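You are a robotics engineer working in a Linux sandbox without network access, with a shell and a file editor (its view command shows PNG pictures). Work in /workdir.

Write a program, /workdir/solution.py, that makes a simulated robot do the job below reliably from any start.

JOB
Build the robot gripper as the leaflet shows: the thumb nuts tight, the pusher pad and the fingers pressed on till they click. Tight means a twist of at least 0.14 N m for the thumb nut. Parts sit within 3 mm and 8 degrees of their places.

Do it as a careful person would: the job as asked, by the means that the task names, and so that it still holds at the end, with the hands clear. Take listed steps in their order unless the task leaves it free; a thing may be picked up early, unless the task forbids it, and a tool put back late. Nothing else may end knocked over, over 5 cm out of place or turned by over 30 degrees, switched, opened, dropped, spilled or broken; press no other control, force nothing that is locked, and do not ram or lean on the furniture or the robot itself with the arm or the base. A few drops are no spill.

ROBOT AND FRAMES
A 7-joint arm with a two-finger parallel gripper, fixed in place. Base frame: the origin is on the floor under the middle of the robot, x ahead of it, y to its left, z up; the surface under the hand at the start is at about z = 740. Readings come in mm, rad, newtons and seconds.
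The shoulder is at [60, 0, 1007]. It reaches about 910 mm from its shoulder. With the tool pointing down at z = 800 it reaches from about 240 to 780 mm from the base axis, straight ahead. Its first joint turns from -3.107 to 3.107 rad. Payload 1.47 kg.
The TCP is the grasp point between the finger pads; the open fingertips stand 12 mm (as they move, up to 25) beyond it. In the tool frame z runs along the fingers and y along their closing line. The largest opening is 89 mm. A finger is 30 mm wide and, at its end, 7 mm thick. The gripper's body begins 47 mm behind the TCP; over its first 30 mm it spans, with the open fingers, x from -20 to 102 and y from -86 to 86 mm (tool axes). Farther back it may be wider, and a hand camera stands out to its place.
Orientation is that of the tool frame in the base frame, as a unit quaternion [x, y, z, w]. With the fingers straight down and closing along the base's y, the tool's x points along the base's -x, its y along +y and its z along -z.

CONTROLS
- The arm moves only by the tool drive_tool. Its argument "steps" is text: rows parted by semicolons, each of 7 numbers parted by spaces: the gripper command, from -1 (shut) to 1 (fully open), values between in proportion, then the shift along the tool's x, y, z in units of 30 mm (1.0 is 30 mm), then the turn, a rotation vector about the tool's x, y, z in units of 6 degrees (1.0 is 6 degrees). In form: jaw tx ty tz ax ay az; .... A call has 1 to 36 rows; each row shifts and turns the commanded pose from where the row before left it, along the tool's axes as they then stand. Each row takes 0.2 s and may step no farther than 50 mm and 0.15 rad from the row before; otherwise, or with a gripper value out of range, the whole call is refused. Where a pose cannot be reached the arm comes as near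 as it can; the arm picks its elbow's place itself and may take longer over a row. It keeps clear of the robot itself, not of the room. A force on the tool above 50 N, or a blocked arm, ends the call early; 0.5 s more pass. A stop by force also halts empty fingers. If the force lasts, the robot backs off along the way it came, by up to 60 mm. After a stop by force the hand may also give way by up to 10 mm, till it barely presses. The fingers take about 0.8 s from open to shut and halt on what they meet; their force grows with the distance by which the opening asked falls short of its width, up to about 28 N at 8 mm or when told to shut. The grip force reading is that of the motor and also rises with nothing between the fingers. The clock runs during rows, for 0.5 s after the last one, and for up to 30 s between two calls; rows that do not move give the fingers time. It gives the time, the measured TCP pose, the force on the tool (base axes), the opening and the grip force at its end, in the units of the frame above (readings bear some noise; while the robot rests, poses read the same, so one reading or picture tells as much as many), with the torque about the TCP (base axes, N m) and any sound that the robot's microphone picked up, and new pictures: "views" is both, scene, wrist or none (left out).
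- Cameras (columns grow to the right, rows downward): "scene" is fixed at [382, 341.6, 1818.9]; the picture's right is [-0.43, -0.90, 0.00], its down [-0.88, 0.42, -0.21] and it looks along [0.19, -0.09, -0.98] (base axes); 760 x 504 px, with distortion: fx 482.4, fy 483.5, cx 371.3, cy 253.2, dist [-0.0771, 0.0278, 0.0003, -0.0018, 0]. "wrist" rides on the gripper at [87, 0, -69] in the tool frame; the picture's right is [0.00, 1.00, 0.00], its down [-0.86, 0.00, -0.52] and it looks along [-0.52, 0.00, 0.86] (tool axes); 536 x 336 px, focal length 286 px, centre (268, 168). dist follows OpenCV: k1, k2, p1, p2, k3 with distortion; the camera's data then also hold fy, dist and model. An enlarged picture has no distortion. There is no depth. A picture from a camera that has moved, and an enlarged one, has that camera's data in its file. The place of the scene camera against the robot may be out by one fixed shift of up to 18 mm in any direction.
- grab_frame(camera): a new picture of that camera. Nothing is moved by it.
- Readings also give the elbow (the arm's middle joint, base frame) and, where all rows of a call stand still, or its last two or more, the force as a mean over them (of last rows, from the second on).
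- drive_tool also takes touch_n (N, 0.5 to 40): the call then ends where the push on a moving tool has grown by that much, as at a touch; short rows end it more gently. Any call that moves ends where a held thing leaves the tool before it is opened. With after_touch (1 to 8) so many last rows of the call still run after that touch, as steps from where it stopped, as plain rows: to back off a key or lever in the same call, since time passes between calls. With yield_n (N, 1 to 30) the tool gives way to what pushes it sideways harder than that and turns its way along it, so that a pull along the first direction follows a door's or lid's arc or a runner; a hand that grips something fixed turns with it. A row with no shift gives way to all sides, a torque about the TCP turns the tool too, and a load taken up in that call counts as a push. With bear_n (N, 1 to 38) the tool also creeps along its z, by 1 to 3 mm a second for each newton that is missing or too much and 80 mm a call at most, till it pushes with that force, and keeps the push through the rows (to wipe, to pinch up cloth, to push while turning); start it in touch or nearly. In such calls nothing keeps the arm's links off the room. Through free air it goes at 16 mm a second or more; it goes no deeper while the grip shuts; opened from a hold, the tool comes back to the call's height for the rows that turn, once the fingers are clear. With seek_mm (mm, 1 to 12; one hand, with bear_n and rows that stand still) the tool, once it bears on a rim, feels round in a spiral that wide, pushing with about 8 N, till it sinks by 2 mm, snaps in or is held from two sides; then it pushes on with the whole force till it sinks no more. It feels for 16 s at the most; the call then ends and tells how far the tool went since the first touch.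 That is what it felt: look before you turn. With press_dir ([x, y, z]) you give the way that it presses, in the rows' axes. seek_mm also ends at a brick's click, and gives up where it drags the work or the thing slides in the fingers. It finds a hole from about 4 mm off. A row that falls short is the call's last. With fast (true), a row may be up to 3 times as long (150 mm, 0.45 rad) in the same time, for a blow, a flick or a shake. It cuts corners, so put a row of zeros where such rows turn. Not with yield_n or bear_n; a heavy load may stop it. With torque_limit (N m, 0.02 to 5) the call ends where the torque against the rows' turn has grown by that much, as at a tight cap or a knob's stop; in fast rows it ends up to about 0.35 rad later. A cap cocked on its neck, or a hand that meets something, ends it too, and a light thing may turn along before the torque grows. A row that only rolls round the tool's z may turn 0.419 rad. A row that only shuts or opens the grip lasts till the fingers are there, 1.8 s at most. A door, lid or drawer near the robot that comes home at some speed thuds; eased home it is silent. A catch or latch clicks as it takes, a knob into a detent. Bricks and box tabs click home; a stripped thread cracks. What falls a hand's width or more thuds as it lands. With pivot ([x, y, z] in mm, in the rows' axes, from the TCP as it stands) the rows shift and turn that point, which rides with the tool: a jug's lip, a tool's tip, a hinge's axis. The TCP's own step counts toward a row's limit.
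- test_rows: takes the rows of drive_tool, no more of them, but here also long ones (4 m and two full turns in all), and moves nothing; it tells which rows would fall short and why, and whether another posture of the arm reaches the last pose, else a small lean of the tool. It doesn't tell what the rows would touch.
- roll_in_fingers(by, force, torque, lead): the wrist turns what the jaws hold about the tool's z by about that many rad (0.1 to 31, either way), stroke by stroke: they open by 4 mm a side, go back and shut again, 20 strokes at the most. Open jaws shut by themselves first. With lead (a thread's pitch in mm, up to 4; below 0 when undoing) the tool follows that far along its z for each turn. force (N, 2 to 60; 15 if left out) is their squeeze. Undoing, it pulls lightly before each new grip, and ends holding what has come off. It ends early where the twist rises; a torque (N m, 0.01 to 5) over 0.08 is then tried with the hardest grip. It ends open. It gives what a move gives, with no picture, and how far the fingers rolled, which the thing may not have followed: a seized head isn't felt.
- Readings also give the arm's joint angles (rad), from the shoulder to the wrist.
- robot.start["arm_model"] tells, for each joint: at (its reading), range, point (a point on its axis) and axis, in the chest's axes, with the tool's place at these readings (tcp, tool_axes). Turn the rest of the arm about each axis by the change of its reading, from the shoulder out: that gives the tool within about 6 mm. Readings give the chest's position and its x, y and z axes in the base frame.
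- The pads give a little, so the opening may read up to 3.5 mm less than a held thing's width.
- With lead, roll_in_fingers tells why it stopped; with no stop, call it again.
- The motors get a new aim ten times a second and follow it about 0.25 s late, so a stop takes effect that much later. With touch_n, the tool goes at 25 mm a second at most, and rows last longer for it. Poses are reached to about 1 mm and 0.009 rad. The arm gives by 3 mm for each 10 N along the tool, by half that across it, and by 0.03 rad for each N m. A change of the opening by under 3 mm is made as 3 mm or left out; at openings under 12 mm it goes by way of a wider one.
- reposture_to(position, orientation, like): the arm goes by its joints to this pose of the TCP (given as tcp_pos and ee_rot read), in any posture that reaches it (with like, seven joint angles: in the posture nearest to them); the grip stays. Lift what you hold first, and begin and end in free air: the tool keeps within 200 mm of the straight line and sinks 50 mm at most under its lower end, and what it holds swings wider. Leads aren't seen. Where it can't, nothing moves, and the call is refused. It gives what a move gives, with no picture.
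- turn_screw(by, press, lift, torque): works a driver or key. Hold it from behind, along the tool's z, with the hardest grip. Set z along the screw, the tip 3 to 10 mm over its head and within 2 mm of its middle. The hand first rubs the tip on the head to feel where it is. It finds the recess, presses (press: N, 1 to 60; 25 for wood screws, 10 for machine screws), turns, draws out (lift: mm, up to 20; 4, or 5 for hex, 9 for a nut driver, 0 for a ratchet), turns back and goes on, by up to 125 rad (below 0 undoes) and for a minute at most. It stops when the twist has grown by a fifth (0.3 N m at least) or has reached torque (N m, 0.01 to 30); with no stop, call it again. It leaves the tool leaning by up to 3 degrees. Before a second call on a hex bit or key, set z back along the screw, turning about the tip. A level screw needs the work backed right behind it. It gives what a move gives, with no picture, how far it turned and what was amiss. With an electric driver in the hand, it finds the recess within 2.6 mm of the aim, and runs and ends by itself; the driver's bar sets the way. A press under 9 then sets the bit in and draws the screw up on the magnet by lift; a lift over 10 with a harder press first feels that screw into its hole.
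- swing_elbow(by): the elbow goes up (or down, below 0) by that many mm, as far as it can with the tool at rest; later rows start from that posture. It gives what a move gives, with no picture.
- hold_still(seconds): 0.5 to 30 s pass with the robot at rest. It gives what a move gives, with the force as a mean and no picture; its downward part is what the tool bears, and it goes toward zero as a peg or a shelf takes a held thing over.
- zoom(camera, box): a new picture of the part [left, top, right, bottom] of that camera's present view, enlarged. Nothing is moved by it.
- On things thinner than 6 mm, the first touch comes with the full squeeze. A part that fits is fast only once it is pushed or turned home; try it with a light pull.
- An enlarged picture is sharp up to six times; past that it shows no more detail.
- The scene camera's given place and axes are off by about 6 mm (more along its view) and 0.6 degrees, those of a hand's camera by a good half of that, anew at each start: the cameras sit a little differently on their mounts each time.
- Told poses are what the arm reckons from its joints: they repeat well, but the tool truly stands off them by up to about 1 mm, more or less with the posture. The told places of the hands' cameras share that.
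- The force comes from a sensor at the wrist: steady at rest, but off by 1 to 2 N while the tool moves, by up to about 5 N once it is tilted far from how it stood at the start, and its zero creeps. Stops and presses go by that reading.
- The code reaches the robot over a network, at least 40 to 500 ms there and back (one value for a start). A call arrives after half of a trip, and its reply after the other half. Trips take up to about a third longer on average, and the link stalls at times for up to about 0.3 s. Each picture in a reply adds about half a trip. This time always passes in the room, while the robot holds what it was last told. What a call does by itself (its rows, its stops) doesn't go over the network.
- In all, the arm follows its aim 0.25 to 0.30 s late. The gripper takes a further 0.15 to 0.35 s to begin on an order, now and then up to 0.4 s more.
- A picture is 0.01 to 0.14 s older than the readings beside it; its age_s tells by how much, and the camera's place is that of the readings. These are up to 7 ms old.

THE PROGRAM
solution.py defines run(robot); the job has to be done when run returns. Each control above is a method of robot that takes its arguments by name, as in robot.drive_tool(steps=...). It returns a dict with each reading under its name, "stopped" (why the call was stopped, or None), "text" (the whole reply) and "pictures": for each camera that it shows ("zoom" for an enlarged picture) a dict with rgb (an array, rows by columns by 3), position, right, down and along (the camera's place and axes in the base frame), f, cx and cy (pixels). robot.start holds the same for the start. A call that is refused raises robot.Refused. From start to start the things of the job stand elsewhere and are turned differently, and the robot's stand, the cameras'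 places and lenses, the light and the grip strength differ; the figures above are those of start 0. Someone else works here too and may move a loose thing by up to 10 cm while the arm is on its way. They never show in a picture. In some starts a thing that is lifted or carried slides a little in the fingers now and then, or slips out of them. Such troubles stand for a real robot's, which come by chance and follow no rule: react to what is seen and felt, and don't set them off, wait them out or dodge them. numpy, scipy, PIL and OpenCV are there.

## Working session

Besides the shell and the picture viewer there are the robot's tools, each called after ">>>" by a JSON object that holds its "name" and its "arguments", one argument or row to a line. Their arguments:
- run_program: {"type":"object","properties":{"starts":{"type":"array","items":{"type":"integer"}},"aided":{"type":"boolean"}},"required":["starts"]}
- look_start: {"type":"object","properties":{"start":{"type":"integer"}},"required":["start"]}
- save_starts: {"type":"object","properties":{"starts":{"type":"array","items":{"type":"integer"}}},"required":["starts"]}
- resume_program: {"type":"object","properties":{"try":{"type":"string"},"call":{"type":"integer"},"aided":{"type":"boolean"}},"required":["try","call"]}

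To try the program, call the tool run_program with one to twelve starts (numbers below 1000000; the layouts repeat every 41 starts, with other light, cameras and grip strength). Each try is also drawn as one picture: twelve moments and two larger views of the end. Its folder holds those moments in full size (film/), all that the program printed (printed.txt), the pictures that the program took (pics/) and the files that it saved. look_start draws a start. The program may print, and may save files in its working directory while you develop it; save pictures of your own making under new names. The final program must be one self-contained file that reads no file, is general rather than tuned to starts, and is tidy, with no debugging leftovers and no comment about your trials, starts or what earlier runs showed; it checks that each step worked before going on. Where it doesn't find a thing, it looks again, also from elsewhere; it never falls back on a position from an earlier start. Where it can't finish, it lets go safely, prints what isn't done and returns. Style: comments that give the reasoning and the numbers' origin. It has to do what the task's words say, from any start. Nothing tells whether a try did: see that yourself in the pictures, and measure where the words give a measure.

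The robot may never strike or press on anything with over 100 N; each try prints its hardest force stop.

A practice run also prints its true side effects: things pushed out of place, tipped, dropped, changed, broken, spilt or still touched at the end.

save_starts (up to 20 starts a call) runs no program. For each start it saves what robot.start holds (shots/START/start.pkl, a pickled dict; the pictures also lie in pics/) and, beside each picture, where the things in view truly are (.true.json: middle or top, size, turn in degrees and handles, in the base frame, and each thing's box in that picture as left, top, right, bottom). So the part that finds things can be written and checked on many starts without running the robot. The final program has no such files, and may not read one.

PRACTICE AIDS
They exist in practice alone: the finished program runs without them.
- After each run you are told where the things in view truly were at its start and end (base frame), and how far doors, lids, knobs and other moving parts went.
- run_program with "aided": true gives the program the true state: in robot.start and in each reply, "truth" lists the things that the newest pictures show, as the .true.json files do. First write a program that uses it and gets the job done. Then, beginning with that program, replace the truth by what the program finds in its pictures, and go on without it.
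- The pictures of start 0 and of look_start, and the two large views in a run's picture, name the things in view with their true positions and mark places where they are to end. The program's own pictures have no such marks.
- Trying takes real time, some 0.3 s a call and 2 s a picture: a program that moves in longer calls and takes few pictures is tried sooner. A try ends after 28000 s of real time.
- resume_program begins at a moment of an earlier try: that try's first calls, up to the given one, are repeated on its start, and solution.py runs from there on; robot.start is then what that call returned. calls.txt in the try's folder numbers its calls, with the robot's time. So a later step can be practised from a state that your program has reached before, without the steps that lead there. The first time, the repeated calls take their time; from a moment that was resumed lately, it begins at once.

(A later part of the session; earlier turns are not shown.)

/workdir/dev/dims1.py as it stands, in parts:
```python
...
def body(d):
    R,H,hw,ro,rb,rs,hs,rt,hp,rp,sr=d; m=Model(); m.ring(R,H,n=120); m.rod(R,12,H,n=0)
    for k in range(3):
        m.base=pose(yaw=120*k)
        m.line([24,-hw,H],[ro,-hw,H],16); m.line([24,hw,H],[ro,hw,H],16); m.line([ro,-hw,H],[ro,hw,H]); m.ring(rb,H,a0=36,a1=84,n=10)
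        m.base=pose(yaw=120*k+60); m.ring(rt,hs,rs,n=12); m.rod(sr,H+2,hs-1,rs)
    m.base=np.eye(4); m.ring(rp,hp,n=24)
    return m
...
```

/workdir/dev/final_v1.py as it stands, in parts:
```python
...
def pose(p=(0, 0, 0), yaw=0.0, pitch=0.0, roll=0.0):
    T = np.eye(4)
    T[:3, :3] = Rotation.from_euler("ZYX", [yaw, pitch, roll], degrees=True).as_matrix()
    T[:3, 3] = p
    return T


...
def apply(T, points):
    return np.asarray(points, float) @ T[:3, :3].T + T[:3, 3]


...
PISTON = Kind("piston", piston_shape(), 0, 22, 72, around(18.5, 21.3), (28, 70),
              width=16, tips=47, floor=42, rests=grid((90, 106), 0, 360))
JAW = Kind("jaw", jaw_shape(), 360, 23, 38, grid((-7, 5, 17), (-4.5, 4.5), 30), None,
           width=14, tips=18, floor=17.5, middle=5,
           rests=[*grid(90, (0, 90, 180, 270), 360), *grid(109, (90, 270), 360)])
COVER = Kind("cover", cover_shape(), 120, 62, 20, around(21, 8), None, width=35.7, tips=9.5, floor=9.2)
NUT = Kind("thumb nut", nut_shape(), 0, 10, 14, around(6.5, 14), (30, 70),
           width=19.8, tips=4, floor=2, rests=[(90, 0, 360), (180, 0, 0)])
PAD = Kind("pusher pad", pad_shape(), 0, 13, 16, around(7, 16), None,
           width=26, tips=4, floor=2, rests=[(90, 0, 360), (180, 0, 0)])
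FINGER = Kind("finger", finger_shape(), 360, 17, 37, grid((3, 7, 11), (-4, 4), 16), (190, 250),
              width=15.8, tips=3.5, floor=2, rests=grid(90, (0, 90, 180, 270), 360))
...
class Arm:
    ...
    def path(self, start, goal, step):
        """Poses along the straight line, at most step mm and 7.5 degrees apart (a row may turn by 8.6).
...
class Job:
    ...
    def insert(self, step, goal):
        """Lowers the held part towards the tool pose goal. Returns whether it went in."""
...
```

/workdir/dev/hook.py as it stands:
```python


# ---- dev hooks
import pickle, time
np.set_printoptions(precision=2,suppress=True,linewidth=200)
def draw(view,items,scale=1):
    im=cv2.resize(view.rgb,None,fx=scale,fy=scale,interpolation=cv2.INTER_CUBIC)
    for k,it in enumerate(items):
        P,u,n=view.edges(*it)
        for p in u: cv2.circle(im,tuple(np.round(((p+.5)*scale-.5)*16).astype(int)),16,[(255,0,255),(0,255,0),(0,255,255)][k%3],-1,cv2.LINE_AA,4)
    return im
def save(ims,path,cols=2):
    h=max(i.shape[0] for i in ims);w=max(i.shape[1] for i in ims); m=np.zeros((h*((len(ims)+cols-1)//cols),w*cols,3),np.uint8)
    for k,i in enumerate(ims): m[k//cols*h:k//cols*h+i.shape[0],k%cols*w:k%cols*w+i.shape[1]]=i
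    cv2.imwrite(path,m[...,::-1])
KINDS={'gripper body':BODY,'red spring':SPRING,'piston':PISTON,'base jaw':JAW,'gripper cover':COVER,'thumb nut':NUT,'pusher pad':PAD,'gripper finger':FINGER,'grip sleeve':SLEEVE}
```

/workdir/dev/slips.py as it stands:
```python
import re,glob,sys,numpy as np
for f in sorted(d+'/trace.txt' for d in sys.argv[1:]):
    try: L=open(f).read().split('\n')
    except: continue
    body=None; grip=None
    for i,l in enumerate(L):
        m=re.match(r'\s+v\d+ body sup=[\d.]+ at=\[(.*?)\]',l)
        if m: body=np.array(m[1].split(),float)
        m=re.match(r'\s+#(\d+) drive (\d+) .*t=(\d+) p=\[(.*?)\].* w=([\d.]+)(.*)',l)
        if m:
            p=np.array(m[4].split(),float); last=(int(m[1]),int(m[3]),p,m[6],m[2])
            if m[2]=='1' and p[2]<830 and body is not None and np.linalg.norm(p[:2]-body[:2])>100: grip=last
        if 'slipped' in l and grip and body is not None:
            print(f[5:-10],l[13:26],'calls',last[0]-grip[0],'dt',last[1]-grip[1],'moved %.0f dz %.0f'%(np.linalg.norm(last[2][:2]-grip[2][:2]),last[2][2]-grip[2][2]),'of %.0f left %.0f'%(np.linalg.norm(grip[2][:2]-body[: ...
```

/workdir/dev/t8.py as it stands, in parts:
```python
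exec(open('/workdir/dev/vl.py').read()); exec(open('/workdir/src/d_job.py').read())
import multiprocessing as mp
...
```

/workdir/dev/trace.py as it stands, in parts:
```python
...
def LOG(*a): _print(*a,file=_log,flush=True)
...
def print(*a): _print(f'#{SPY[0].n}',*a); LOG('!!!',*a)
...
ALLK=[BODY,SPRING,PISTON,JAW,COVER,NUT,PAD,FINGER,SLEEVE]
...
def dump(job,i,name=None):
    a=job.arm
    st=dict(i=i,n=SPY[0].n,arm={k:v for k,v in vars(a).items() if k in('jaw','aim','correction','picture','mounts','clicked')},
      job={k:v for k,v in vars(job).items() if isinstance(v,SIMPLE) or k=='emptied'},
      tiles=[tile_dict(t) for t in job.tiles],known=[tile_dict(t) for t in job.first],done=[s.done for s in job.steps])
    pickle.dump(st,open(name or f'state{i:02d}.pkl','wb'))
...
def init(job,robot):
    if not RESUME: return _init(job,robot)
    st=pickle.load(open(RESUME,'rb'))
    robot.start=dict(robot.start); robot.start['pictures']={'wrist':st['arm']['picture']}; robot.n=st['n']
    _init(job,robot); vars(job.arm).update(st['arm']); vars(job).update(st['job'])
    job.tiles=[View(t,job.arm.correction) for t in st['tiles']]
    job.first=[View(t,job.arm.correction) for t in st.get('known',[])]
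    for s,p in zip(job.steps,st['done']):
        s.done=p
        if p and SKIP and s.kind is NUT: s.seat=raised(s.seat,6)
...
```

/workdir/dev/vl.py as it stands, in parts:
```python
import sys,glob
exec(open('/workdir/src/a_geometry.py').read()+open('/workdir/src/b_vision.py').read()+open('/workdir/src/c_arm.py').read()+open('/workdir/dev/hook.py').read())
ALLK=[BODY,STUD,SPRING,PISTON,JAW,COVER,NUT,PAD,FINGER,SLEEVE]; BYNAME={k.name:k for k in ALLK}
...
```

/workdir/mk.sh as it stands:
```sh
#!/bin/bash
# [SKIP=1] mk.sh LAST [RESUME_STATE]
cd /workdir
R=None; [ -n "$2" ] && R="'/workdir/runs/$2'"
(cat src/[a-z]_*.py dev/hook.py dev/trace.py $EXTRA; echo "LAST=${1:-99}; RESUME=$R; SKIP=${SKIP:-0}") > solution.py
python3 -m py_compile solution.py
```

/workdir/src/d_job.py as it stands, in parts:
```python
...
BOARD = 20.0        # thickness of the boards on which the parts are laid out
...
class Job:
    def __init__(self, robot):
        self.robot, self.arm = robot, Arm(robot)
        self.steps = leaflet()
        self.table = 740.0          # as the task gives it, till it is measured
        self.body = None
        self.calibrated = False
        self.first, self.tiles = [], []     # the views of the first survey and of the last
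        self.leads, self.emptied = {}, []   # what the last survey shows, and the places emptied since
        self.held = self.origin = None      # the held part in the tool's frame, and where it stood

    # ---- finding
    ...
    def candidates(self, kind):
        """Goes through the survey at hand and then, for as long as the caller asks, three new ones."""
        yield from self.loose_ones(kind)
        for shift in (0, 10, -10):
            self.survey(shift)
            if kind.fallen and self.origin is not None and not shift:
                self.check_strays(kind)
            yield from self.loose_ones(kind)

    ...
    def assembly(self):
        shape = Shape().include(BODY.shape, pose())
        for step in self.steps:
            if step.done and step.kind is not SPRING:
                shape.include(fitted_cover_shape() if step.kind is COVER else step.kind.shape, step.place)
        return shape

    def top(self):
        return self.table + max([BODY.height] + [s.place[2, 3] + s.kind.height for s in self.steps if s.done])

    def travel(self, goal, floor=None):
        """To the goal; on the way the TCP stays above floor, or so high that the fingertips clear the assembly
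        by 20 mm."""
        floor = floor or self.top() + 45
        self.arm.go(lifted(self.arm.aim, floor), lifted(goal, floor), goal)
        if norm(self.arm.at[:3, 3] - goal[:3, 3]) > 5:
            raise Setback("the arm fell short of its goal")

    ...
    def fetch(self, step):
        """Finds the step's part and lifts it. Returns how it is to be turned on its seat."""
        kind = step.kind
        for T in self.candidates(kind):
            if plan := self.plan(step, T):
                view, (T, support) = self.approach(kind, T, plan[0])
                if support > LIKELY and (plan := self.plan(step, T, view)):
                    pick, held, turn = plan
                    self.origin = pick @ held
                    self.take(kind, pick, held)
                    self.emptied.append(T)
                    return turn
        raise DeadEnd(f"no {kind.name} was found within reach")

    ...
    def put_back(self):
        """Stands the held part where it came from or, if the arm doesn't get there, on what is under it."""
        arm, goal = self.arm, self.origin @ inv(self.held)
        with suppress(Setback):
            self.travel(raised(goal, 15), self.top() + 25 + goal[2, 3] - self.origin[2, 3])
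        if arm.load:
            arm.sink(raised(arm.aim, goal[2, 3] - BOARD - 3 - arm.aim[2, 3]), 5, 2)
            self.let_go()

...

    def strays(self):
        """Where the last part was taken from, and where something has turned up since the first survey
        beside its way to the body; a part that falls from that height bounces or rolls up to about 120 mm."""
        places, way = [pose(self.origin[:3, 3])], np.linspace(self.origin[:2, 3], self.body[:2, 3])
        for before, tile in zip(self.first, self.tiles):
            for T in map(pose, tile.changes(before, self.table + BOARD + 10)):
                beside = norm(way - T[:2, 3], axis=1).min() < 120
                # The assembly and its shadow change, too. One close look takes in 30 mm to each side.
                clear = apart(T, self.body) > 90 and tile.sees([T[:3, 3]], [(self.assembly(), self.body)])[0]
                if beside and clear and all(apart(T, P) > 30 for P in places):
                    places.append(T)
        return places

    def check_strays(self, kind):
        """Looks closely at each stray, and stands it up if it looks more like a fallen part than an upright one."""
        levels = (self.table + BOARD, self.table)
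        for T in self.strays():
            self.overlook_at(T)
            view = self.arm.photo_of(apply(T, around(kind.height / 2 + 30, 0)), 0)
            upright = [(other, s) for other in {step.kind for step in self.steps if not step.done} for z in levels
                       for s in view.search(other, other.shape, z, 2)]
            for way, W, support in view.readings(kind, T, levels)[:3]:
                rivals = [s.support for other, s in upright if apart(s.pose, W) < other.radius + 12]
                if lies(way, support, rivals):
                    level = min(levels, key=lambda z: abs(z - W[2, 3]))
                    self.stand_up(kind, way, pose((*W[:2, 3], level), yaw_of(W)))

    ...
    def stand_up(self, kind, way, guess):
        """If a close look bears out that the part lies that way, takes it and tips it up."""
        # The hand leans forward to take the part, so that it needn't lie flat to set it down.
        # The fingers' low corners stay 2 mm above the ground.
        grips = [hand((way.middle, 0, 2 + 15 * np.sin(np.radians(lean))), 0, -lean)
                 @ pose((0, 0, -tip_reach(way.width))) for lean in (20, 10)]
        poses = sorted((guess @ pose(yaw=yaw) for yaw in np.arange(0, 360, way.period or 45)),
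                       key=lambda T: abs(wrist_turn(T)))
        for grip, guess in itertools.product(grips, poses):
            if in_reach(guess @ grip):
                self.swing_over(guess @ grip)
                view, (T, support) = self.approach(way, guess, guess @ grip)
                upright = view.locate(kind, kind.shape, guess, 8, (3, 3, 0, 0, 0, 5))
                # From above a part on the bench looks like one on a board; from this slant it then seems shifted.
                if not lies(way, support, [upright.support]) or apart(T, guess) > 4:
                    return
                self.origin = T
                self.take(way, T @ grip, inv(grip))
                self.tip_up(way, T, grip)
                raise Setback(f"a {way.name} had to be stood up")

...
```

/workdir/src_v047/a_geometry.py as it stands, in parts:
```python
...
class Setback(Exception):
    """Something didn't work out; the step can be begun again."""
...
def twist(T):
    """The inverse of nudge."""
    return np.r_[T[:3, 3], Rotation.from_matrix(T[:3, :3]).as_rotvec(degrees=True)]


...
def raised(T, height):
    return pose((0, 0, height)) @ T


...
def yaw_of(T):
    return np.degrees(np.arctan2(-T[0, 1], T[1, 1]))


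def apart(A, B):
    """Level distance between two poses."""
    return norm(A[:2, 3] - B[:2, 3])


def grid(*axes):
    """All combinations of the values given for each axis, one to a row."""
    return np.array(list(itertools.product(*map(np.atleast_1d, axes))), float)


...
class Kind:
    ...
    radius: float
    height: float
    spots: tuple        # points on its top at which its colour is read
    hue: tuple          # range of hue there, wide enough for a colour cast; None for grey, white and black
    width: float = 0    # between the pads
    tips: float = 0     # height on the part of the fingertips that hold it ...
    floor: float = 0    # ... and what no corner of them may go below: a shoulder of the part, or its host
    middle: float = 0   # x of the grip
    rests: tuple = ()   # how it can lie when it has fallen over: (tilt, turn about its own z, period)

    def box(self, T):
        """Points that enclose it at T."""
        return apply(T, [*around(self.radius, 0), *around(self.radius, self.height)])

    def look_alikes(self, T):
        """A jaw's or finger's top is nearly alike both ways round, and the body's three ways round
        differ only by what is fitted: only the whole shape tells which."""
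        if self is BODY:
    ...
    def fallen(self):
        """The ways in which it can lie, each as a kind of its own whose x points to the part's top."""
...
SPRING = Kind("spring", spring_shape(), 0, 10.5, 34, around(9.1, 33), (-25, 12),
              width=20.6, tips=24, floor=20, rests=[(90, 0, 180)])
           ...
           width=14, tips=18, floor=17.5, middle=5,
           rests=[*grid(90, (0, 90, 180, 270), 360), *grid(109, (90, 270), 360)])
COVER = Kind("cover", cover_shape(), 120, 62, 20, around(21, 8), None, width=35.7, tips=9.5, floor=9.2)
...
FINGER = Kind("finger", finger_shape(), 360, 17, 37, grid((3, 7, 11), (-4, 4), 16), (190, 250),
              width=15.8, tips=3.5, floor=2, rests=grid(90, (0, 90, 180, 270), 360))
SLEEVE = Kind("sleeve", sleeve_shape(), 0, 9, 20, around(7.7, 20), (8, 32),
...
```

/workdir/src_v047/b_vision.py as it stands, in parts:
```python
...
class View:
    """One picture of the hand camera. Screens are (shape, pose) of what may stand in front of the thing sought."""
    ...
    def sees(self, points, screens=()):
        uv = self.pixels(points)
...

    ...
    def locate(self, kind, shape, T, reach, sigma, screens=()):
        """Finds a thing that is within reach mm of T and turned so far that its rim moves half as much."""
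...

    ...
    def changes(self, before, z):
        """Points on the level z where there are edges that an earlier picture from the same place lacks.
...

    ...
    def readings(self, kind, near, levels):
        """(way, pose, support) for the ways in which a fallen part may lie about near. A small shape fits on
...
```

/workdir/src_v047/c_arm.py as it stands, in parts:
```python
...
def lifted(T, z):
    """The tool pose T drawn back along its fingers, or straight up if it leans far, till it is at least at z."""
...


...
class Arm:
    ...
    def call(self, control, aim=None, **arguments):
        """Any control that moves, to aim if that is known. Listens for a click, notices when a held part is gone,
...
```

View /tmp/m.png

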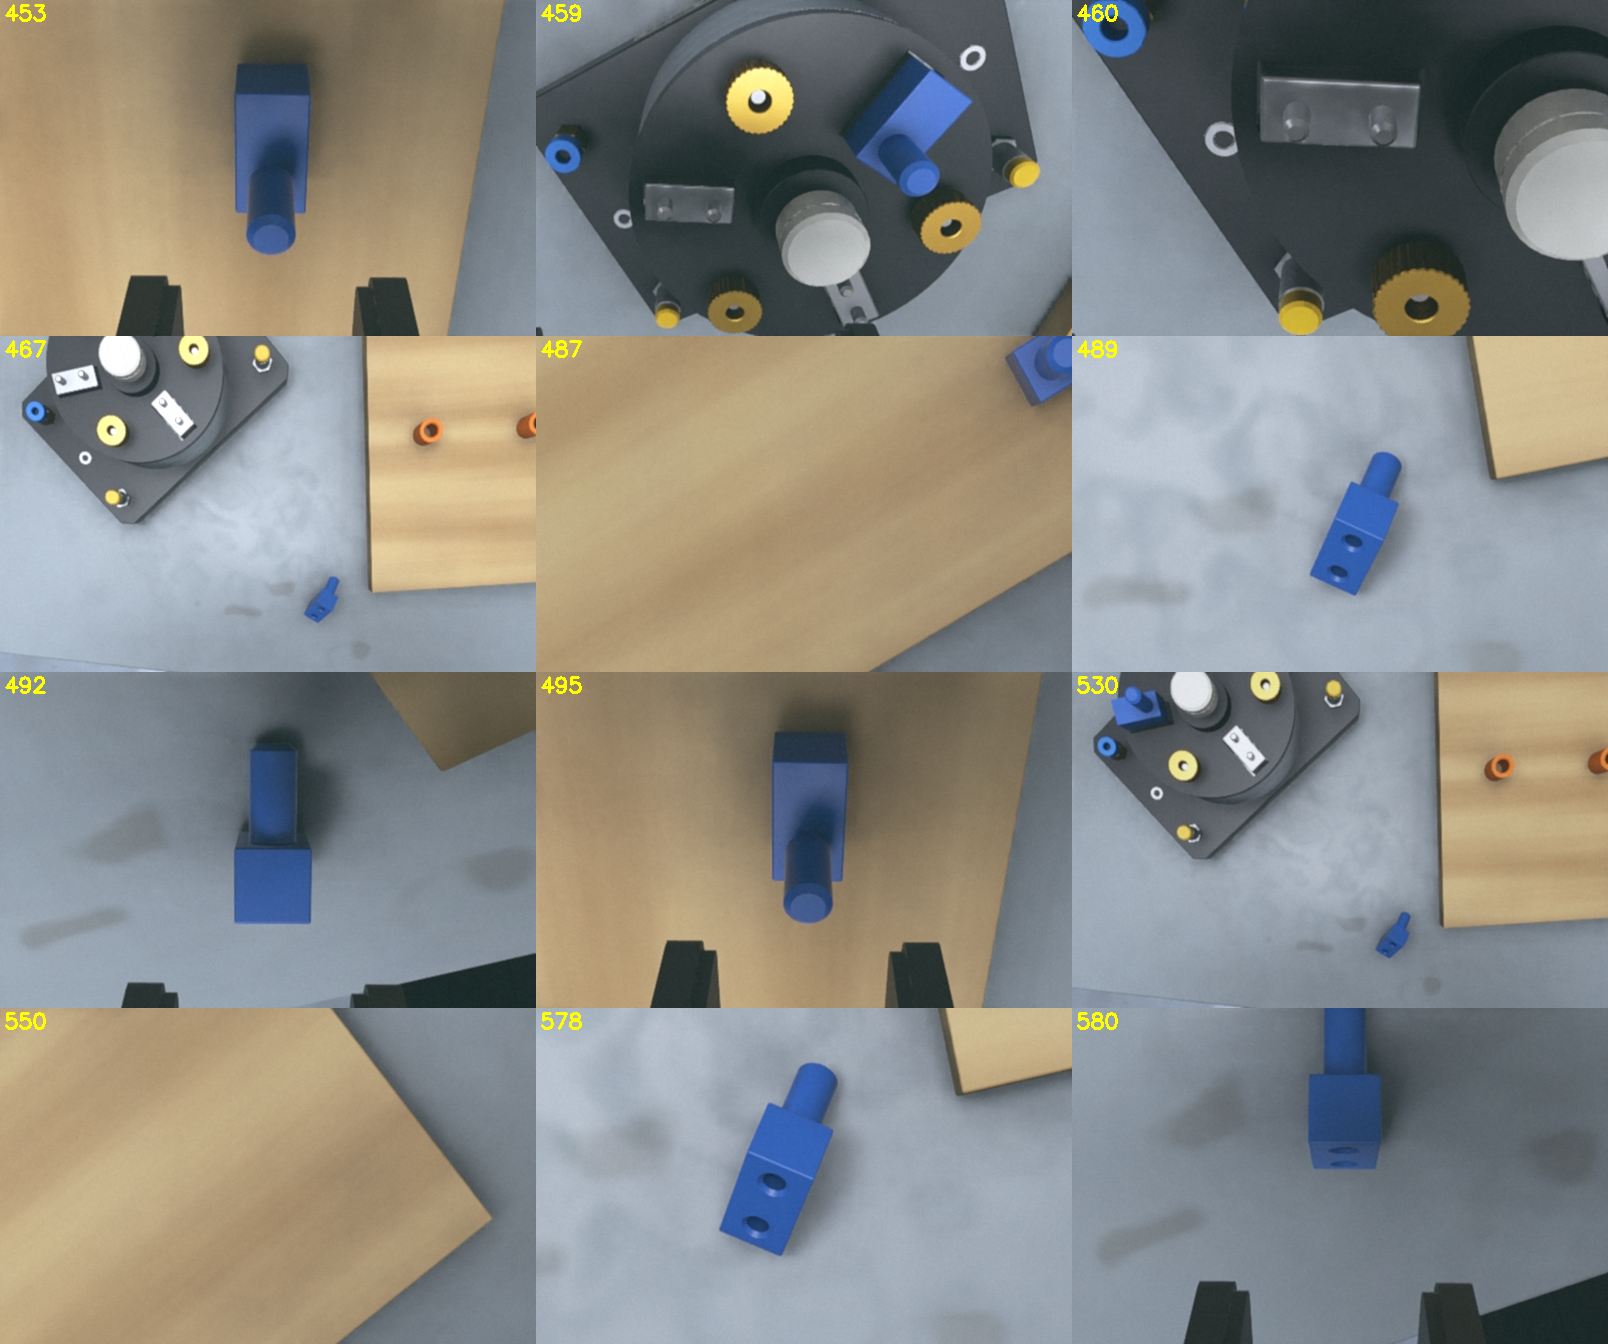

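```bash
cd /workdir && python3 dev/slips.py runs/0[2-4]*_start* 2>/dev/null | tail -60; for f in dev/x3.py dev/x4.py dev/x5.py; do echo "## $f"; cat $f; done
```

```text
020_start4 lipped out of calls 1 dt 2 moved 1 dz 31 of 376 left 375 stopped in row 5: t / 5
029_start18 the jaw slipp calls 1 dt 2 moved 0 dz 30 of 324 left 324 stopped in row 5: t / 5
029_start18 the finger sl calls 1 dt 2 moved 3 dz 34 of 230 left 230  / 4
029_start41 the finger sl calls 1 dt 1 moved 0 dz 30 of 316 left 316  / 4
029_start45 the spring sl calls 2 dt 3 moved 56 dz 87 of 241 left 185 stopped in row 4: t / 12
029_start8 the thumb nut calls 2 dt 5 moved 232 dz 103 of 372 left 140 stopped in row 10: / 18
032_start10 the sleeve sl calls 2 dt 4 moved 66 dz 119 of 407 left 342 stopped in row 6: t / 21
032_start18 the piston sl calls 17 dt 34 moved 80 dz 53 of 217 left 167 stopped in row 5: t / 5
032_start18 the finger sl calls 2 dt 5 moved 210 dz 120 of 398 left 190 stopped in row 10: / 17
032_start41 the thumb nut calls 2 dt 3 moved 12 dz 103 of 316 left 304 stopped in row 4: t / 16
032_start47 the thumb nut calls 2 dt 4 moved 107 dz 103 of 236 left 133 stopped in row 7: t / 13
## dev/x3.py

# experiment: lay the parts on their sides
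def lay(job,step,rng,cross,twice=False):
    arm=job.arm; kind=step.kind
    T=next(job.candidates(kind)); job.emptied.append(T)
    w=kind.width if not cross else 29.7
    if kind is PISTON: w=43.5
    yaw=(yaw_of(T)+90*cross+180*rng.integers(2)) if kind.period else bearing(T)
    if abs(wrap(yaw-bearing(T)))>150: yaw+=180
    pick=hand(apply(T,(kind.middle,0,(4 if kind is not JAW else 18)+tip_reach(w)+(12 if kind is SPRING else 0))),yaw)
    if not in_reach(pick): LOG('unreach',kind.name); return
    arm.set_opening(w+12); job.travel(raised(pick,60)); arm.go(pick,step=10,touch_n=5); arm.grip(0); arm.go(raised(pick,70))
    h=bearing(T)+rng.uniform(-70,70)
    put=hand(T[:3,3]+(0,0,38+(8 if kind in(JAW,PISTON) else 0)),h,68)
    put=pose(apply(pose(yaw=h),(-24,0,0)))@put
    arm.go(raised(put,70)); arm.go(put,step=6,touch_n=4); arm.grip(w+12); arm.go(raised(arm.aim,90)); arm.unwind(hand(T[:3,3]+(-60,0,200),bearing(T),20))
def run(robot):
    SPY[0]=Spy(robot); job=Job(SPY[0]); arm=job.arm
    rng=np.random.default_rng(int(abs(robot.start['tcp_pos'][0]*1000+robot.start['tcp_pos'][1]*77)))
    job.find_body()
    for i,cross in ((1,0),(0,0),(2,0),(3,1),(9,0),(6,0),(7,0),(10,0),(11,1),(12,1),(13,0),(14,0)):
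        try: lay(job,job.steps[i],rng,cross)
        except (Setback,Missing,StopIteration) as e: print(e); arm.load=None
    job.survey()
    for k,t in enumerate(job.tiles): cv2.imwrite(f'tile{k:02d}.jpg',t.rgb[...,::-1])
    dump(job,0,'laid.pkl'); print('laid')
## dev/x4.py

def run(robot):
    SPY[0]=Spy(robot); job=Job(SPY[0]); arm=job.arm
    su=Job.stand_up
    def stand_up(job,k,w,T):
        su(job,k,w,T)
    Job.stand_up=stand_up
    for kind,at in CASES:
        Job.strays=lambda job: [pose((*at,770))]
        try: job.check_strays(kind)
        except Setback as e:
            print(e)
            if arm.load: job.put_back()
    job.survey()
    for k,t in enumerate(job.tiles): cv2.imwrite(f'tile{k:02d}.jpg',t.rgb[...,::-1])
C15=[(JAW,(350,320)),(PISTON,(415,308)),(FINGER,(430,-303)),(FINGER,(353,-144)),(SPRING,(502,273))]
C13=[(JAW,(442,353)),(JAW,(421,263)),(PAD,(466,320)),(NUT,(520,-147)),(NUT,(513,-236)),(SLEEVE,(418,-199)),(FINGER,(347,-187)),(FINGER,(376,-251)),(FINGER,(356,-343))]
## dev/x5.py

# ---- retake of the cocked pad, then cock each later part once on purpose
_fetch=Job.fetch; _insert=Job.insert; SEEN=set()
def fetch(job, step):
    if step.kind is not PAD or PAD in SEEN: return _fetch(job,step)
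    SEEN.add(PAD)
    T=pose((499.75,362.89,760.94)); pick,held,turn=job.plan(step,T)
    job.origin=pick@held
    left=job.arm.at.copy(); left[:3,3]=(577,136.2,863.2)
    job.arm.set_opening(35); job.take(step.kind,left,held); job.arm.go(raised(left,step.lead_in+30)); return turn
Job.fetch=fetch
def insert(job,step,goal):
    if step.kind is PAD or step in SEEN: return _insert(job,step,goal)
    SEEN.add(step); k=job.steps.index(step)
    aim=pose(apply(pose(yaw=heading_of(goal)),[(2.5,0,0),(-2.5,0,0),(0,2,0)][k%3]))@goal
    job.arm.go(raised(aim, step.lead_in + 8), raised(aim, step.lead_in + 3))
    job.arm.sink(raised(aim,step.lead_in-7),14,2); LOG('COCKED on purpose')
    return True
Job.insert=insert
```

```bash
cd /workdir && cat > /tmp/rests.py <<'E'
import sys; sys.path.insert(0,'/workdir/dev')
from final_v1 import *
from scipy.spatial import ConvexHull
rng=np.random.default_rng(0)
for k in (JAW,FINGER,NUT,PAD,PISTON,COVER):
    P=rng.uniform((-63,-63,0) if k is COVER else (-23,-23,0),(63,63,20) if k is COVER else (23,23,72),(1500000,3)); ins=np.zeros(len(P),bool)
    for into,low,high,bore,_ in k.shape.solids:
        Q=apply(into,P); ok=((Q>=low)&(Q<=high)).all(1)
        if bore is not None: r=norm(Q[:,:2],axis=1); ok&=(r<=high[0])&(r>=bore)
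        ins|=ok
    com=P[ins].mean(0); pts=np.vstack([P[ins],k.shape.points])
    H=pts[ConvexHull(pts).vertices]
    print(k.name,'com',com.round(1))
    for spin in (0,90,180) if k.period==360 else (0,):
        ts=np.arange(0,181); h=np.array([-(apply(pose(pitch=t)@pose(yaw=spin),H-com)[:,2]).min() for t in ts])
        for i in range(181):
            if (i==0 or h[i]<h[i-1]) and (i==180 or h[i]<h[i+1]):
                l=i
                while l>0 and h[l-1]>=h[l]: l-=1
                r=i
                while r<180 and h[r+1]>=h[r]: r+=1
                print('   spin',spin,'tilt',i,'basin',l,r,'h %.1f barrier %.2f %.2f'%(h[i],h[l]-h[i],h[r]-h[i]))
E
python3 /tmp/rests.py
```

```text
jaw com [ 2.7 -0.  12.5]
   spin 0 tilt 0 basin 0 54 h 12.5 barrier 0.00 8.64
   spin 0 tilt 90 basin 54 155 h 17.0 barrier 4.08 11.07
   spin 0 tilt 180 basin 155 180 h 25.5 barrier 2.61 0.00
   spin 90 tilt 0 basin 0 44 h 12.5 barrier 0.00 4.75
   spin 90 tilt 90 basin 44 105 h 11.9 barrier 5.35 0.40
   spin 90 tilt 109 basin 105 177 h 12.3 barrier 0.03 13.30
   spin 90 tilt 180 basin 177 180 h 25.5 barrier 0.04 0.00
   spin 180 tilt 0 basin 0 61 h 12.5 barrier 0.00 13.38
   spin 180 tilt 113 basin 61 164 h 18.3 barrier 7.55 8.18
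   spin 180 tilt 180 basin 164 180 h 25.5 barrier 0.98 0.00
finger com [-1.2  0.  11. ]
   spin 0 tilt 0 basin 0 56 h 11.0 barrier 0.00 8.50
   spin 0 tilt 90 basin 56 108 h 16.1 barrier 3.40 0.79
   spin 0 tilt 131 basin 108 180 h 15.5 barrier 1.39 10.51
   spin 90 tilt 0 basin 0 36 h 11.0 barrier 0.00 2.55
   spin 90 tilt 90 basin 36 172 h 7.9 barrier 5.63 18.33
   spin 90 tilt 180 basin 172 180 h 26.0 barrier 0.23 0.00
   spin 180 tilt 0 basin 0 51 h 11.0 barrier 0.00 6.57
   spin 180 tilt 90 basin 51 160 h 13.7 barrier 3.87 13.92
   spin 180 tilt 180 basin 160 180 h 26.0 barrier 1.61 0.00
thumb nut com [ 0.1 -0.   8. ]
   spin 0 tilt 0 basin 0 39 h 8.0 barrier 0.00 2.26
   spin 0 tilt 51 basin 39 68 h 10.0 barrier 0.23 0.40
   spin 0 tilt 90 basin 68 122 h 9.6 barrier 0.76 1.73
   spin 0 tilt 180 basin 122 180 h 6.0 barrier 5.30 0.00
pusher pad com [0.  0.  7.8]
   spin 0 tilt 0 basin 0 59 h 7.8 barrier 0.00 7.30
   spin 0 tilt 90 basin 59 117 h 13.0 barrier 2.16 1.58
   spin 0 tilt 180 basin 117 180 h 8.2 barrier 6.41 0.00
piston com [-0.  -0.  21.4]
   spin 0 tilt 0 basin 0 47 h 20.4 barrier 0.00 9.42
   spin 0 tilt 105 basin 47 173 h 21.0 barrier 8.83 30.05
   spin 0 tilt 180 basin 173 180 h 50.6 barrier 0.41 0.00
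cover com [-0.1 -0.   4.9]
   spin 0 tilt 0 basin 0 86 h 4.9 barrier 0.00 57.36
   spin 0 tilt 90 basin 86 93 h 62.1 barrier 0.17 0.06
   spin 0 tilt 180 basin 93 180 h 15.1 barrier 46.99 0.00
```

```bash
cd /workdir && cp -r src src_v049 && python3 - <<'E'
import re
p='src/a_geometry.py'; s=open(p).read()
s=s.replace("""           rests=[*grid(90, (0, 90, 180, 270), 360), *grid(109, (90, 270), 360)])""",
"""           rests=[(90, 0, 360), (113, 180, 360), *grid((90, 109), (90, 270), 360)])""")
s=s.replace("""width=15.8, tips=3.5, floor=2, rests=grid(90, (0, 90, 180, 270), 360))""",
"""width=15.8, tips=3.5, floor=2, rests=[*grid(90, (0, 90, 180, 270), 360), (131, 0, 360)])""")
s=s.replace("""    rests: tuple = ()   # how it can lie when it has fallen over: (tilt, turn about its own z, period)
""","""    # How it can lie when it has fallen over, as (tilt, turn about its own z, period): on those faces
    # of its convex hull that have its centre of mass above them.
    rests: tuple = ()
""")
open(p,'w').write(s)
p='src/d_job.py'; s=open(p).read()
s=s.replace("""        self.held = self.origin = None      # the held part in the tool's frame, and where it stood
""","""        self.held = None                    # the held part in the tool's frame
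        self.origins = []                   # (kind, pose) for each part that the fingers went for
""")
s=s.replace("""            if kind.fallen and self.origin is not None and not shift:""","""            if kind.fallen and self.origins and not shift:""")
s=s.replace("""                    self.origin = pick @ held
""","""                    self.origins.append((kind, pick @ held))
""")
s=s.replace("""        arm, goal = self.arm, self.origin @ inv(self.held)
        with suppress(Setback):
            self.travel(raised(goal, 15), self.top() + 25 + goal[2, 3] - self.origin[2, 3])
""","""        arm, origin = self.arm, self.origins[-1][1]
        goal = origin @ inv(self.held)
        with suppress(Setback):
            self.travel(raised(goal, 15), self.top() + 25 + goal[2, 3] - origin[2, 3])
""")
a=s.index("    def strays(self):"); b=s.index("    def check_strays")
s=s[:a]+'''    def strays(self, kind):
        """Where such parts were taken from, and where something has turned up since the first survey beside
        a way to the body; a part that falls from that height bounces or rolls up to about 120 mm."""
        places = [pose(T[:3, 3]) for other, T in reversed(self.origins) if other is kind]
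        ways = np.vstack([np.linspace(T[:2, 3], self.body[:2, 3]) for _, T in self.origins])
        for before, tile in zip(self.first, self.tiles):
            for T in map(pose, tile.changes(before, self.table + BOARD + 10)):
                # The assembly and its shadow change, too.
                clear = apart(T, self.body) > 90 and tile.sees([T[:3, 3]], [(self.assembly(), self.body)])[0]
                if clear and norm(ways - T[:2, 3], axis=1).min() < 120:
                    places.append(T)
        # One close look takes in 30 mm to each side.
        return [T for i, T in enumerate(places) if all(apart(T, P) > 30 for P in places[:i])]

'''+s[b:]
s=s.replace("for T in self.strays():","for T in self.strays(kind):")
s=s.replace("""                self.origin = T
""","""                self.origins.append((kind, T))
""")
open(p,'w').write(s)
E
grep -n "origin\b" src/d_job.py; grep -n "" runs/049_start21/calls.txt | sed -n 395,432p | cut -c1-100; ls runs/049_start21/pics | grep zoom.png | head -16 | tr '\n' ' '; cat runs/049_start21/pics/004_zoom.json
```

```text
331:        arm, origin = self.arm, self.origins[-1][1]
332:        goal = origin @ inv(self.held)
334:            self.travel(raised(goal, 15), self.top() + 25 + goal[2, 3] - origin[2, 3])
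395:395 1002.7 s drive_tool
396:396 1004.4 s drive_tool
397:397 1005.6 s drive_tool
398:398 1006.8 s drive_tool
399:399 1007.0 s zoom
400:400 1011.3 s drive_tool
401:401 1011.4 s zoom
402:402 1015.4 s drive_tool
403:403 1016.9 s drive_tool
404:404 1018.3 s drive_tool
405:405 1021.1 s drive_tool
406:406 1025.0 s drive_tool
407:407 1025.1 s zoom
408:408 1025.5 s zoom
409:409 1027.3 s drive_tool
410:410 1029.2 s reposture_to
411:411 1031.2 s drive_tool
412:412 1031.4 s zoom
413:413 1033.9 s drive_tool
414:414 1034.0 s zoom
415:415 1036.5 s drive_tool
416:416 1036.6 s zoom
417:417 1038.7 s drive_tool
418:418 1038.9 s zoom
419:419 1041.5 s drive_tool
420:420 1041.6 s zoom
421:421 1044.1 s drive_tool
422:422 1044.2 s zoom
423:423 1046.7 s drive_tool
424:424 1046.8 s zoom
425:425 1048.9 s drive_tool
426:426 1049.0 s zoom
427:427 1051.7 s drive_tool
428:428 1051.9 s zoom
429:429 1054.6 s drive_tool
430:430 1054.7 s zoom
431:431 1057.4 s drive_tool
432:432 1057.5 s zoom
004_zoom.png 006_zoom.png 009_zoom.png 011_zoom.png 013_zoom.png 016_zoom.png 018_zoom.png 020_zoom.png 023_zoom.png 025_zoom.png 028_zoom.png 031_zoom.png 033_zoom.png 036_zoom.png 039_zoom.png 042_zoom.png {"position": [380.1, 287.4, 1160.7], "right": [0.6704, -0.7419, -0.0014], "down": [-0.7278, -0.658, 0.1931], "along": [-0.1442, -0.1285, -0.9812], "f": 455.9, "cx": 268.0, "cy": 268.0, "age_s": 0.047}
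```

```bash
cd /workdir && python3 - <<'E'
p='src/d_job.py'; s=open(p).read()
a=s.index("    def strays(self, kind):"); b=s.index("    def check_strays")
s=s[:a]+'''    def strays(self, kind):
        """Where such parts were taken from, and where something has turned up since the first survey beside
        a way to the body; a part that falls from that height bounces or rolls up to about 120 mm."""
        leads, places = [pose(T[:3, 3]) for other, T in reversed(self.origins) if other is kind], []
        ways = np.vstack([np.linspace(T[:2, 3], self.body[:2, 3]) for _, T in self.origins])
        for before, tile in zip(self.first, self.tiles):
            for T in map(pose, tile.changes(before, self.table + BOARD + 10)):
                # The assembly and its shadow change, too.
                clear = apart(T, self.body) > 90 and tile.sees([T[:3, 3]], [(self.assembly(), self.body)])[0]
                if clear and norm(ways - T[:2, 3], axis=1).min() < 120:
                    leads.append(T)
        for T in leads:
            if all(apart(T, P) > 30 for P in places):       # one close look takes in 30 mm to each side
                places.append(T)
        return places

'''+s[b:]
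open(p,'w').write(s)
p='dev/trace.py'; s=open(p).read()
s=s.replace("""or k=='emptied'},""","""or k=='emptied'},origins=[(ALLK.index(k),T) for k,T in job.origins],""")
s=s.replace("""    job.tiles=[View(t,job.arm.correction) for t in st['tiles']]
""","""    job.tiles=[View(t,job.arm.correction) for t in st['tiles']]; job.origins=[(ALLK[k],T) for k,T in st.get('origins',[])]
""")
open(p,'w').write(s)
E
./mk.sh && python3 - <<'E'
import sys; sys.path.insert(0,'/workdir')
import os; os.chdir('/tmp')
src=''.join(open(f'/workdir/src/{n}').read() for n in('a_geometry.py','b_vision.py','c_arm.py','d_job.py'))+open('/workdir/dev/hook.py').read()
import types; m=types.ModuleType('m'); sys.modules['m']=m; exec(src,m.__dict__); globals().update(m.__dict__)
import json
def load(n):
    d=json.load(open(f'/workdir/runs/049_start21/pics/{n}_zoom.json')); d['rgb']=cv2.imread(f'/workdir/runs/049_start21/pics/{n}_zoom.png')[...,::-1].copy(); return View(d,np.eye(4))
v=load(489)
R=v.readings(FINGER,pose((422,-12,760)),(760,740))
for w,T,s in R[:5]: print(FINGER.fallen.index(w),T[:3,3],round(yaw_of(T)),round(s,2),w.width,w.middle,w.height)
v2=load(492); w,T,s=R[0]; s2=v2.locate(w,w.shape,T,12,(3,3,3,0,0,5)); print(s2.support,s2.pose[:3,3])
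save([draw(v,[(w.shape,T)]),draw(v2,[(w.shape,s2.pose)])],'/tmp/m.png')
E
```

```text
4 [421.21 -13.46 740.27] -25 0.96 15.8 -11.737406766079843 33.05289585738578
4 [420.12 -12.87 759.76] -25 0.62 15.8 -11.737406766079843 33.05289585738578
2 [423.04 -14.33 740.02] -25 0.53 15.800000000000004 -6.5000000000000036 29.800000000000008
0 [422.31 -13.98 739.98] -25 0.48 15.8 -6.5000000000000036 29.800000000000004
2 [422.25 -13.89 760.01] -25 0.47 15.800000000000004 -6.5000000000000036 29.800000000000008
0.6767633557319641 [422.88 -12.49 743.48]
```

View /tmp/m.png

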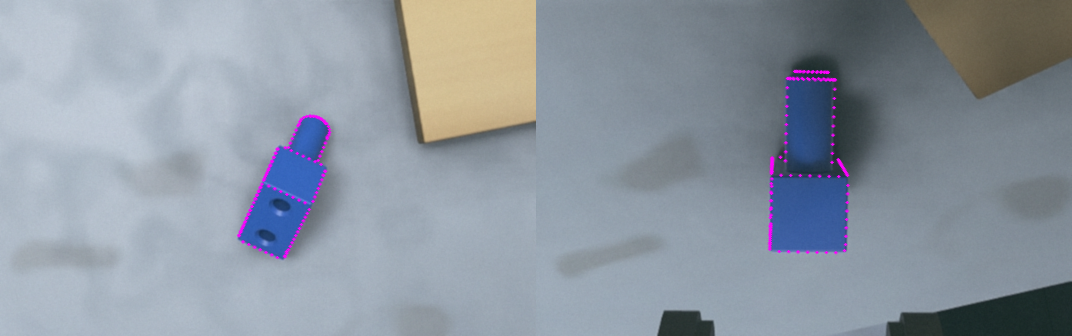

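>>> {"name": "run_program", "arguments": {
  "starts": [21,22,24,25]
}}

```text
start 21: the program ran to its end; ended at 1347 s after 573 calls; force stops 0; side effects: none; picture: runs/050_start21/film.png
truly, at the start (base frame, mm): gripper body middle [578.0, 152.0, 780.0], turned 138.0 degrees; red spring middle [690.0, 381.0, 777.0], turned -78.0 degrees; piston middle [612.0, 365.0, 796.0], turned -78.0 degrees; base jaw middle [472.0, 519.0, 779.0], turned -78.0 degrees; grip sleeve middle [569.0, -73.0, 770.0], turned -80.0 degrees; base jaw middle [490.0, 436.0, 779.0], turned -78.0 degrees; grip sleeve middle [584.0, -156.0, 770.0], turned -80.0 degrees; base jaw middle [507.0, 353.0, 779.0], turned -78.0 degrees; grip sleeve middle [600.0, -240.0, 770.0], turned -80.0 degrees; gripper cover middle [612.0, 508.0, 770.0], turned -78.0 degrees; gripper finger middle [490.0, -87.0, 778.0], turned -80.0 degrees; thumb nut middle [648.0, -58.0, 767.0], turned -80.0 degrees; gripper finger middle [506.0, -171.0, 778.0], turned -80.0 degrees; thumb nut middle [663.0, -142.0, 767.0], turned -80.0 degrees; gripper finger middle [521.0, -255.0, 778.0], turned -80.0 degrees; thumb nut middle [678.0, -226.0, 767.0], turned -80.0 degrees
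truly, at the end (base frame, mm): gripper body middle [578.0, 152.0, 780.0], turned 138.0 degrees; base jaw middle [554.0, 125.0, 807.0], turned -132.0 degrees; grip sleeve middle [611.0, 145.0, 844.0], turned -80.0 degrees; base jaw middle [567.0, 186.0, 807.0], turned 108.0 degrees; grip sleeve middle [568.0, 185.0, 844.0], turned 43.0 degrees; grip sleeve middle [555.0, 127.0, 844.0], turned -23.0 degrees; gripper cover middle [578.0, 152.0, 814.0], turned -102.0 degrees; gripper finger middle [618.0, 144.0, 837.0], turned -12.0 degrees; thumb nut middle [534.0, 161.0, 819.0], turned -122.0 degrees; gripper finger middle [565.0, 191.0, 837.0], turned 108.0 degrees; thumb nut middle [591.0, 109.0, 819.0], turned 177.0 degrees; gripper finger middle [550.0, 122.0, 837.0], turned -132.0 degrees; thumb nut middle [608.0, 185.0, 819.0], turned -61.0 degrees; pusher pad middle [578.0, 152.0, 837.0], turned -130.0 degrees; gripper fittings board middle [584.0, -156.0, 750.0], turned -80.0 degrees; robot gripper leaflet middle [899.0, 201.0, 873.0], turned -85.0 degrees
#202 A thumb nut is tight at 0.23 N m.
#274 A thumb nut is tight at 0.22 N m.
#346 A thumb nut is tight at 0.28 N m.
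#401 Setback: the finger slipped out of the fingers.
#463 Setback: the finger slipped out of the fingers.
#572 The gripper is built.

start 22: the program ran to its end; ended at 1228 s after 502 calls; force stops 0; side effects: none; picture: runs/050_start22/film.png
truly, at the start (base frame, mm): gripper body middle [492.0, -21.0, 780.0], turned 25.0 degrees; red spring middle [651.0, 157.0, 777.0], turned -90.0 degrees; piston middle [571.0, 157.0, 796.0], turned -90.0 degrees; base jaw middle [465.0, 336.0, 779.0], turned -90.0 degrees; grip sleeve middle [558.0, -276.0, 770.0], turned -109.0 degrees; base jaw middle [466.0, 251.0, 779.0], turned -90.0 degrees; grip sleeve middle [530.0, -357.0, 770.0], turned -109.0 degrees; base jaw middle [466.0, 166.0, 779.0], turned -90.0 degrees; grip sleeve middle [503.0, -437.0, 770.0], turned -109.0 degrees; gripper cover middle [600.0, 297.0, 770.0], turned -90.0 degrees; gripper finger middle [482.0, -250.0, 778.0], turned -109.0 degrees; thumb nut middle [633.0, -302.0, 767.0], turned -109.0 degrees; gripper finger middle [455.0, -331.0, 778.0], turned -109.0 degrees; thumb nut middle [606.0, -382.0, 767.0], turned -109.0 degrees; gripper finger middle [427.0, -411.0, 778.0], turned -109.0 degrees; thumb nut middle [579.0, -463.0, 767.0], turned -109.0 degrees
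truly, at the end (base frame, mm): gripper body middle [492.0, -22.0, 780.0], turned 25.0 degrees; base jaw middle [477.0, 10.0, 807.0], turned 115.0 degrees; grip sleeve middle [473.0, -50.0, 844.0], turned -23.0 degrees; base jaw middle [528.0, -25.0, 807.0], turned -5.0 degrees; grip sleeve middle [526.0, -24.0, 844.0], turned -73.0 degrees; grip sleeve middle [477.0, 8.0, 844.0], turned -130.0 degrees; gripper cover middle [491.0, -22.0, 814.0], turned -95.0 degrees; gripper finger middle [468.0, -56.0, 837.0], turned -125.0 degrees; thumb nut middle [517.0, 15.0, 819.0], turned -51.0 degrees; gripper finger middle [533.0, -25.0, 837.0], turned -5.0 degrees; thumb nut middle [447.0, -18.0, 819.0], turned -99.0 degrees; gripper finger middle [474.0, 15.0, 837.0], turned 115.0 degrees; thumb nut middle [511.0, -63.0, 819.0], turned -157.0 degrees; pusher pad middle [492.0, -22.0, 837.0], turned -58.0 degrees; gripper parts board middle [556.0, 252.0, 755.0], turned -90.0 degrees; robot gripper leaflet middle [847.0, -68.0, 873.0], turned -87.0 degrees
#192 A thumb nut is tight at 0.23 N m.
#255 A thumb nut is tight at 0.26 N m.
#317 A thumb nut is tight at 0.21 N m.
#393 Setback: the finger slipped out of the fingers.
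#501 The gripper is built.

start 24: the program ran to its end; ended at 1760 s after 705 calls; force stops 0; side effects: none; picture: runs/050_start24/film.png
truly, at the start (base frame, mm): gripper body middle [511.0, -61.0, 780.0], turned 141.0 degrees; red spring middle [686.0, 135.0, 777.0], turned -82.0 degrees; piston middle [606.0, 124.0, 796.0], turned -82.0 degrees; base jaw middle [477.0, 288.0, 779.0], turned -82.0 degrees; grip sleeve middle [567.0, -301.0, 770.0], turned -107.0 degrees; base jaw middle [489.0, 203.0, 779.0], turned -82.0 degrees; grip sleeve middle [543.0, -382.0, 770.0], turned -107.0 degrees; base jaw middle [501.0, 119.0, 779.0], turned -82.0 degrees; grip sleeve middle [518.0, -463.0, 770.0], turned -107.0 degrees; gripper cover middle [617.0, 266.0, 770.0], turned -82.0 degrees; gripper finger middle [491.0, -277.0, 778.0], turned -107.0 degrees; thumb nut middle [644.0, -324.0, 767.0], turned -107.0 degrees; gripper finger middle [466.0, -359.0, 778.0], turned -107.0 degrees; thumb nut middle [619.0, -405.0, 767.0], turned -107.0 degrees; gripper finger middle [442.0, -440.0, 778.0], turned -107.0 degrees; thumb nut middle [595.0, -487.0, 767.0], turned -107.0 degrees
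truly, at the end (base frame, mm): gripper body middle [512.0, -62.0, 780.0], turned 141.0 degrees; base jaw middle [489.0, -90.0, 807.0], turned -129.0 degrees; grip sleeve middle [545.0, -67.0, 844.0], turned -84.0 degrees; base jaw middle [499.0, -28.0, 807.0], turned 111.0 degrees; grip sleeve middle [500.0, -29.0, 844.0], turned -138.0 degrees; grip sleeve middle [490.0, -88.0, 844.0], turned -13.0 degrees; gripper cover middle [512.0, -62.0, 814.0], turned -99.0 degrees; gripper finger middle [552.0, -68.0, 837.0], turned -9.0 degrees; thumb nut middle [467.0, -54.0, 819.0], turned -107.0 degrees; gripper finger middle [497.0, -23.0, 837.0], turned 110.0 degrees; thumb nut middle [540.0, -27.0, 819.0], turned 164.0 degrees; gripper finger middle [486.0, -93.0, 837.0], turned -129.0 degrees; thumb nut middle [528.0, -104.0, 819.0], turned -161.0 degrees; pusher pad middle [512.0, -62.0, 837.0], turned -111.0 degrees; gripper fittings board middle [543.0, -382.0, 750.0], turned -107.0 degrees; gripper parts board middle [578.0, 216.0, 755.0], turned -82.0 degrees
#83 Setback: the piston slipped out of the fingers.
#266 A thumb nut is tight at 0.21 N m.
#273 Setback: the thumb nut slipped out of the fingers.
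#372 A thumb nut is tight at 0.27 N m.
#414 Setback: the fingers didn't get the fallen thumb nut.
#456 Setback: a fallen thumb nut had to be stood up.
#555 A thumb nut is tight at 0.30 N m.
#704 The gripper is built.

start 25: the program ran to its end; ended at 1263 s after 486 calls; force stops 0; side effects: none; picture: runs/050_start25/film.png
truly, at the start (base frame, mm): gripper body middle [420.0, 177.0, 780.0], turned -96.0 degrees; red spring middle [569.0, 372.0, 777.0], turned -100.0 degrees; piston middle [491.0, 386.0, 796.0], turned -100.0 degrees; base jaw middle [418.0, 581.0, 779.0], turned -100.0 degrees; grip sleeve middle [468.0, -72.0, 770.0], turned -81.0 degrees; base jaw middle [403.0, 497.0, 779.0], turned -100.0 degrees; grip sleeve middle [481.0, -156.0, 770.0], turned -81.0 degrees; base jaw middle [389.0, 413.0, 779.0], turned -100.0 degrees; grip sleeve middle [495.0, -240.0, 770.0], turned -81.0 degrees; gripper cover middle [544.0, 518.0, 770.0], turned -100.0 degrees; gripper finger middle [389.0, -85.0, 778.0], turned -81.0 degrees; thumb nut middle [547.0, -59.0, 767.0], turned -81.0 degrees; gripper finger middle [402.0, -169.0, 778.0], turned -81.0 degrees; thumb nut middle [560.0, -143.0, 767.0], turned -81.0 degrees; gripper finger middle [416.0, -253.0, 778.0], turned -81.0 degrees; thumb nut middle [574.0, -227.0, 767.0], turned -81.0 degrees
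truly, at the end (base frame, mm): gripper body middle [420.0, 176.0, 780.0], turned -96.0 degrees; base jaw middle [406.0, 209.0, 807.0], turned 114.0 degrees; grip sleeve middle [401.0, 149.0, 844.0], turned -15.0 degrees; base jaw middle [456.0, 172.0, 807.0], turned -6.0 degrees; grip sleeve middle [454.0, 172.0, 844.0], turned -65.0 degrees; base jaw middle [400.0, 147.0, 807.0], turned -126.0 degrees; grip sleeve middle [407.0, 207.0, 844.0], turned 62.0 degrees; gripper cover middle [420.0, 176.0, 814.0], turned -96.0 degrees; gripper finger middle [397.0, 143.0, 837.0], turned -125.0 degrees; thumb nut middle [447.0, 212.0, 819.0], turned -45.0 degrees; gripper finger middle [461.0, 172.0, 837.0], turned -5.0 degrees; thumb nut middle [376.0, 181.0, 819.0], turned -154.0 degrees; gripper finger middle [404.0, 213.0, 837.0], turned 114.0 degrees; thumb nut middle [439.0, 135.0, 819.0], turned -143.0 degrees; pusher pad middle [420.0, 176.0, 837.0], turned -94.0 degrees; gripper parts board middle [492.0, 482.0, 755.0], turned -100.0 degrees
#192 A thumb nut is tight at 0.23 N m.
#268 A thumb nut is tight at 0.21 N m.
#337 A thumb nut is tight at 0.22 N m.
#485 The gripper is built.
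```

```bash
cd /workdir && cat > dev/drop.py <<'E'

# ---- practice only: let each part go once on its way, to exercise the recovery
_travel=Job.travel; DROPPED=set(); CUR=[None]; RNG=[None]; FR=(0.05,0.65)
_complete2=Job.complete
def complete2(job,s):
    CUR[0]=s
    if RNG[0] is None: RNG[0]=np.random.default_rng(int(abs(job.robot.start['tcp_pos'][0]*1000+job.robot.start['tcp_pos'][1]*77)))
    try: _complete2(job,s)
    except DeadEnd as e:
        print('DEADEND',e)
        if s.kind in (SPRING,PISTON,JAW,COVER): raise
        if s.kind is FINGER: job.steps[job.steps.index(s)+3].skip=True
Job.complete=lambda job,s: None if getattr(s,'skip',0) else complete2(job,s)
def travel(job,goal,floor=None):
    a=job.arm; s=CUR[0]
    if a.load is s.kind and s not in DROPPED and not RESUME:
        DROPPED.add(s)
        if RNG[0].random()<PDROP:
            floor=floor or job.top()+45
            up=lifted(a.aim,floor); P=a.path(a.aim,up,35); Q=a.path(up,lifted(goal,floor),35)
            f=RNG[0].uniform(*FR); n=len(P)+int(f*len(Q))-2; poses=(P+Q)[:min(n+5,36)]
            rows=[[-1 if i<n else -0.0,*(twist(inv(A)@B)/(30,30,30,6,6,6))] for i,(A,B) in enumerate(zip([a.aim,*poses],poses))]
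            LOG(f'DROP {s.kind.name} f={f:.2f}'); a.jaw=0.0
            a.call(a.robot.drive_tool,poses[-1],steps="; ".join(" ".join(f"{v:.5f}" for v in r) for r in rows))
            a.load=None; raise Setback(f'dropped the {s.kind.name}')
    return _travel(job,goal,floor)
Job.travel=travel
PDROP=0.6
E
SKIP=1 EXTRA=dev/drop.py ./mk.sh
```

```text
(no output)
```

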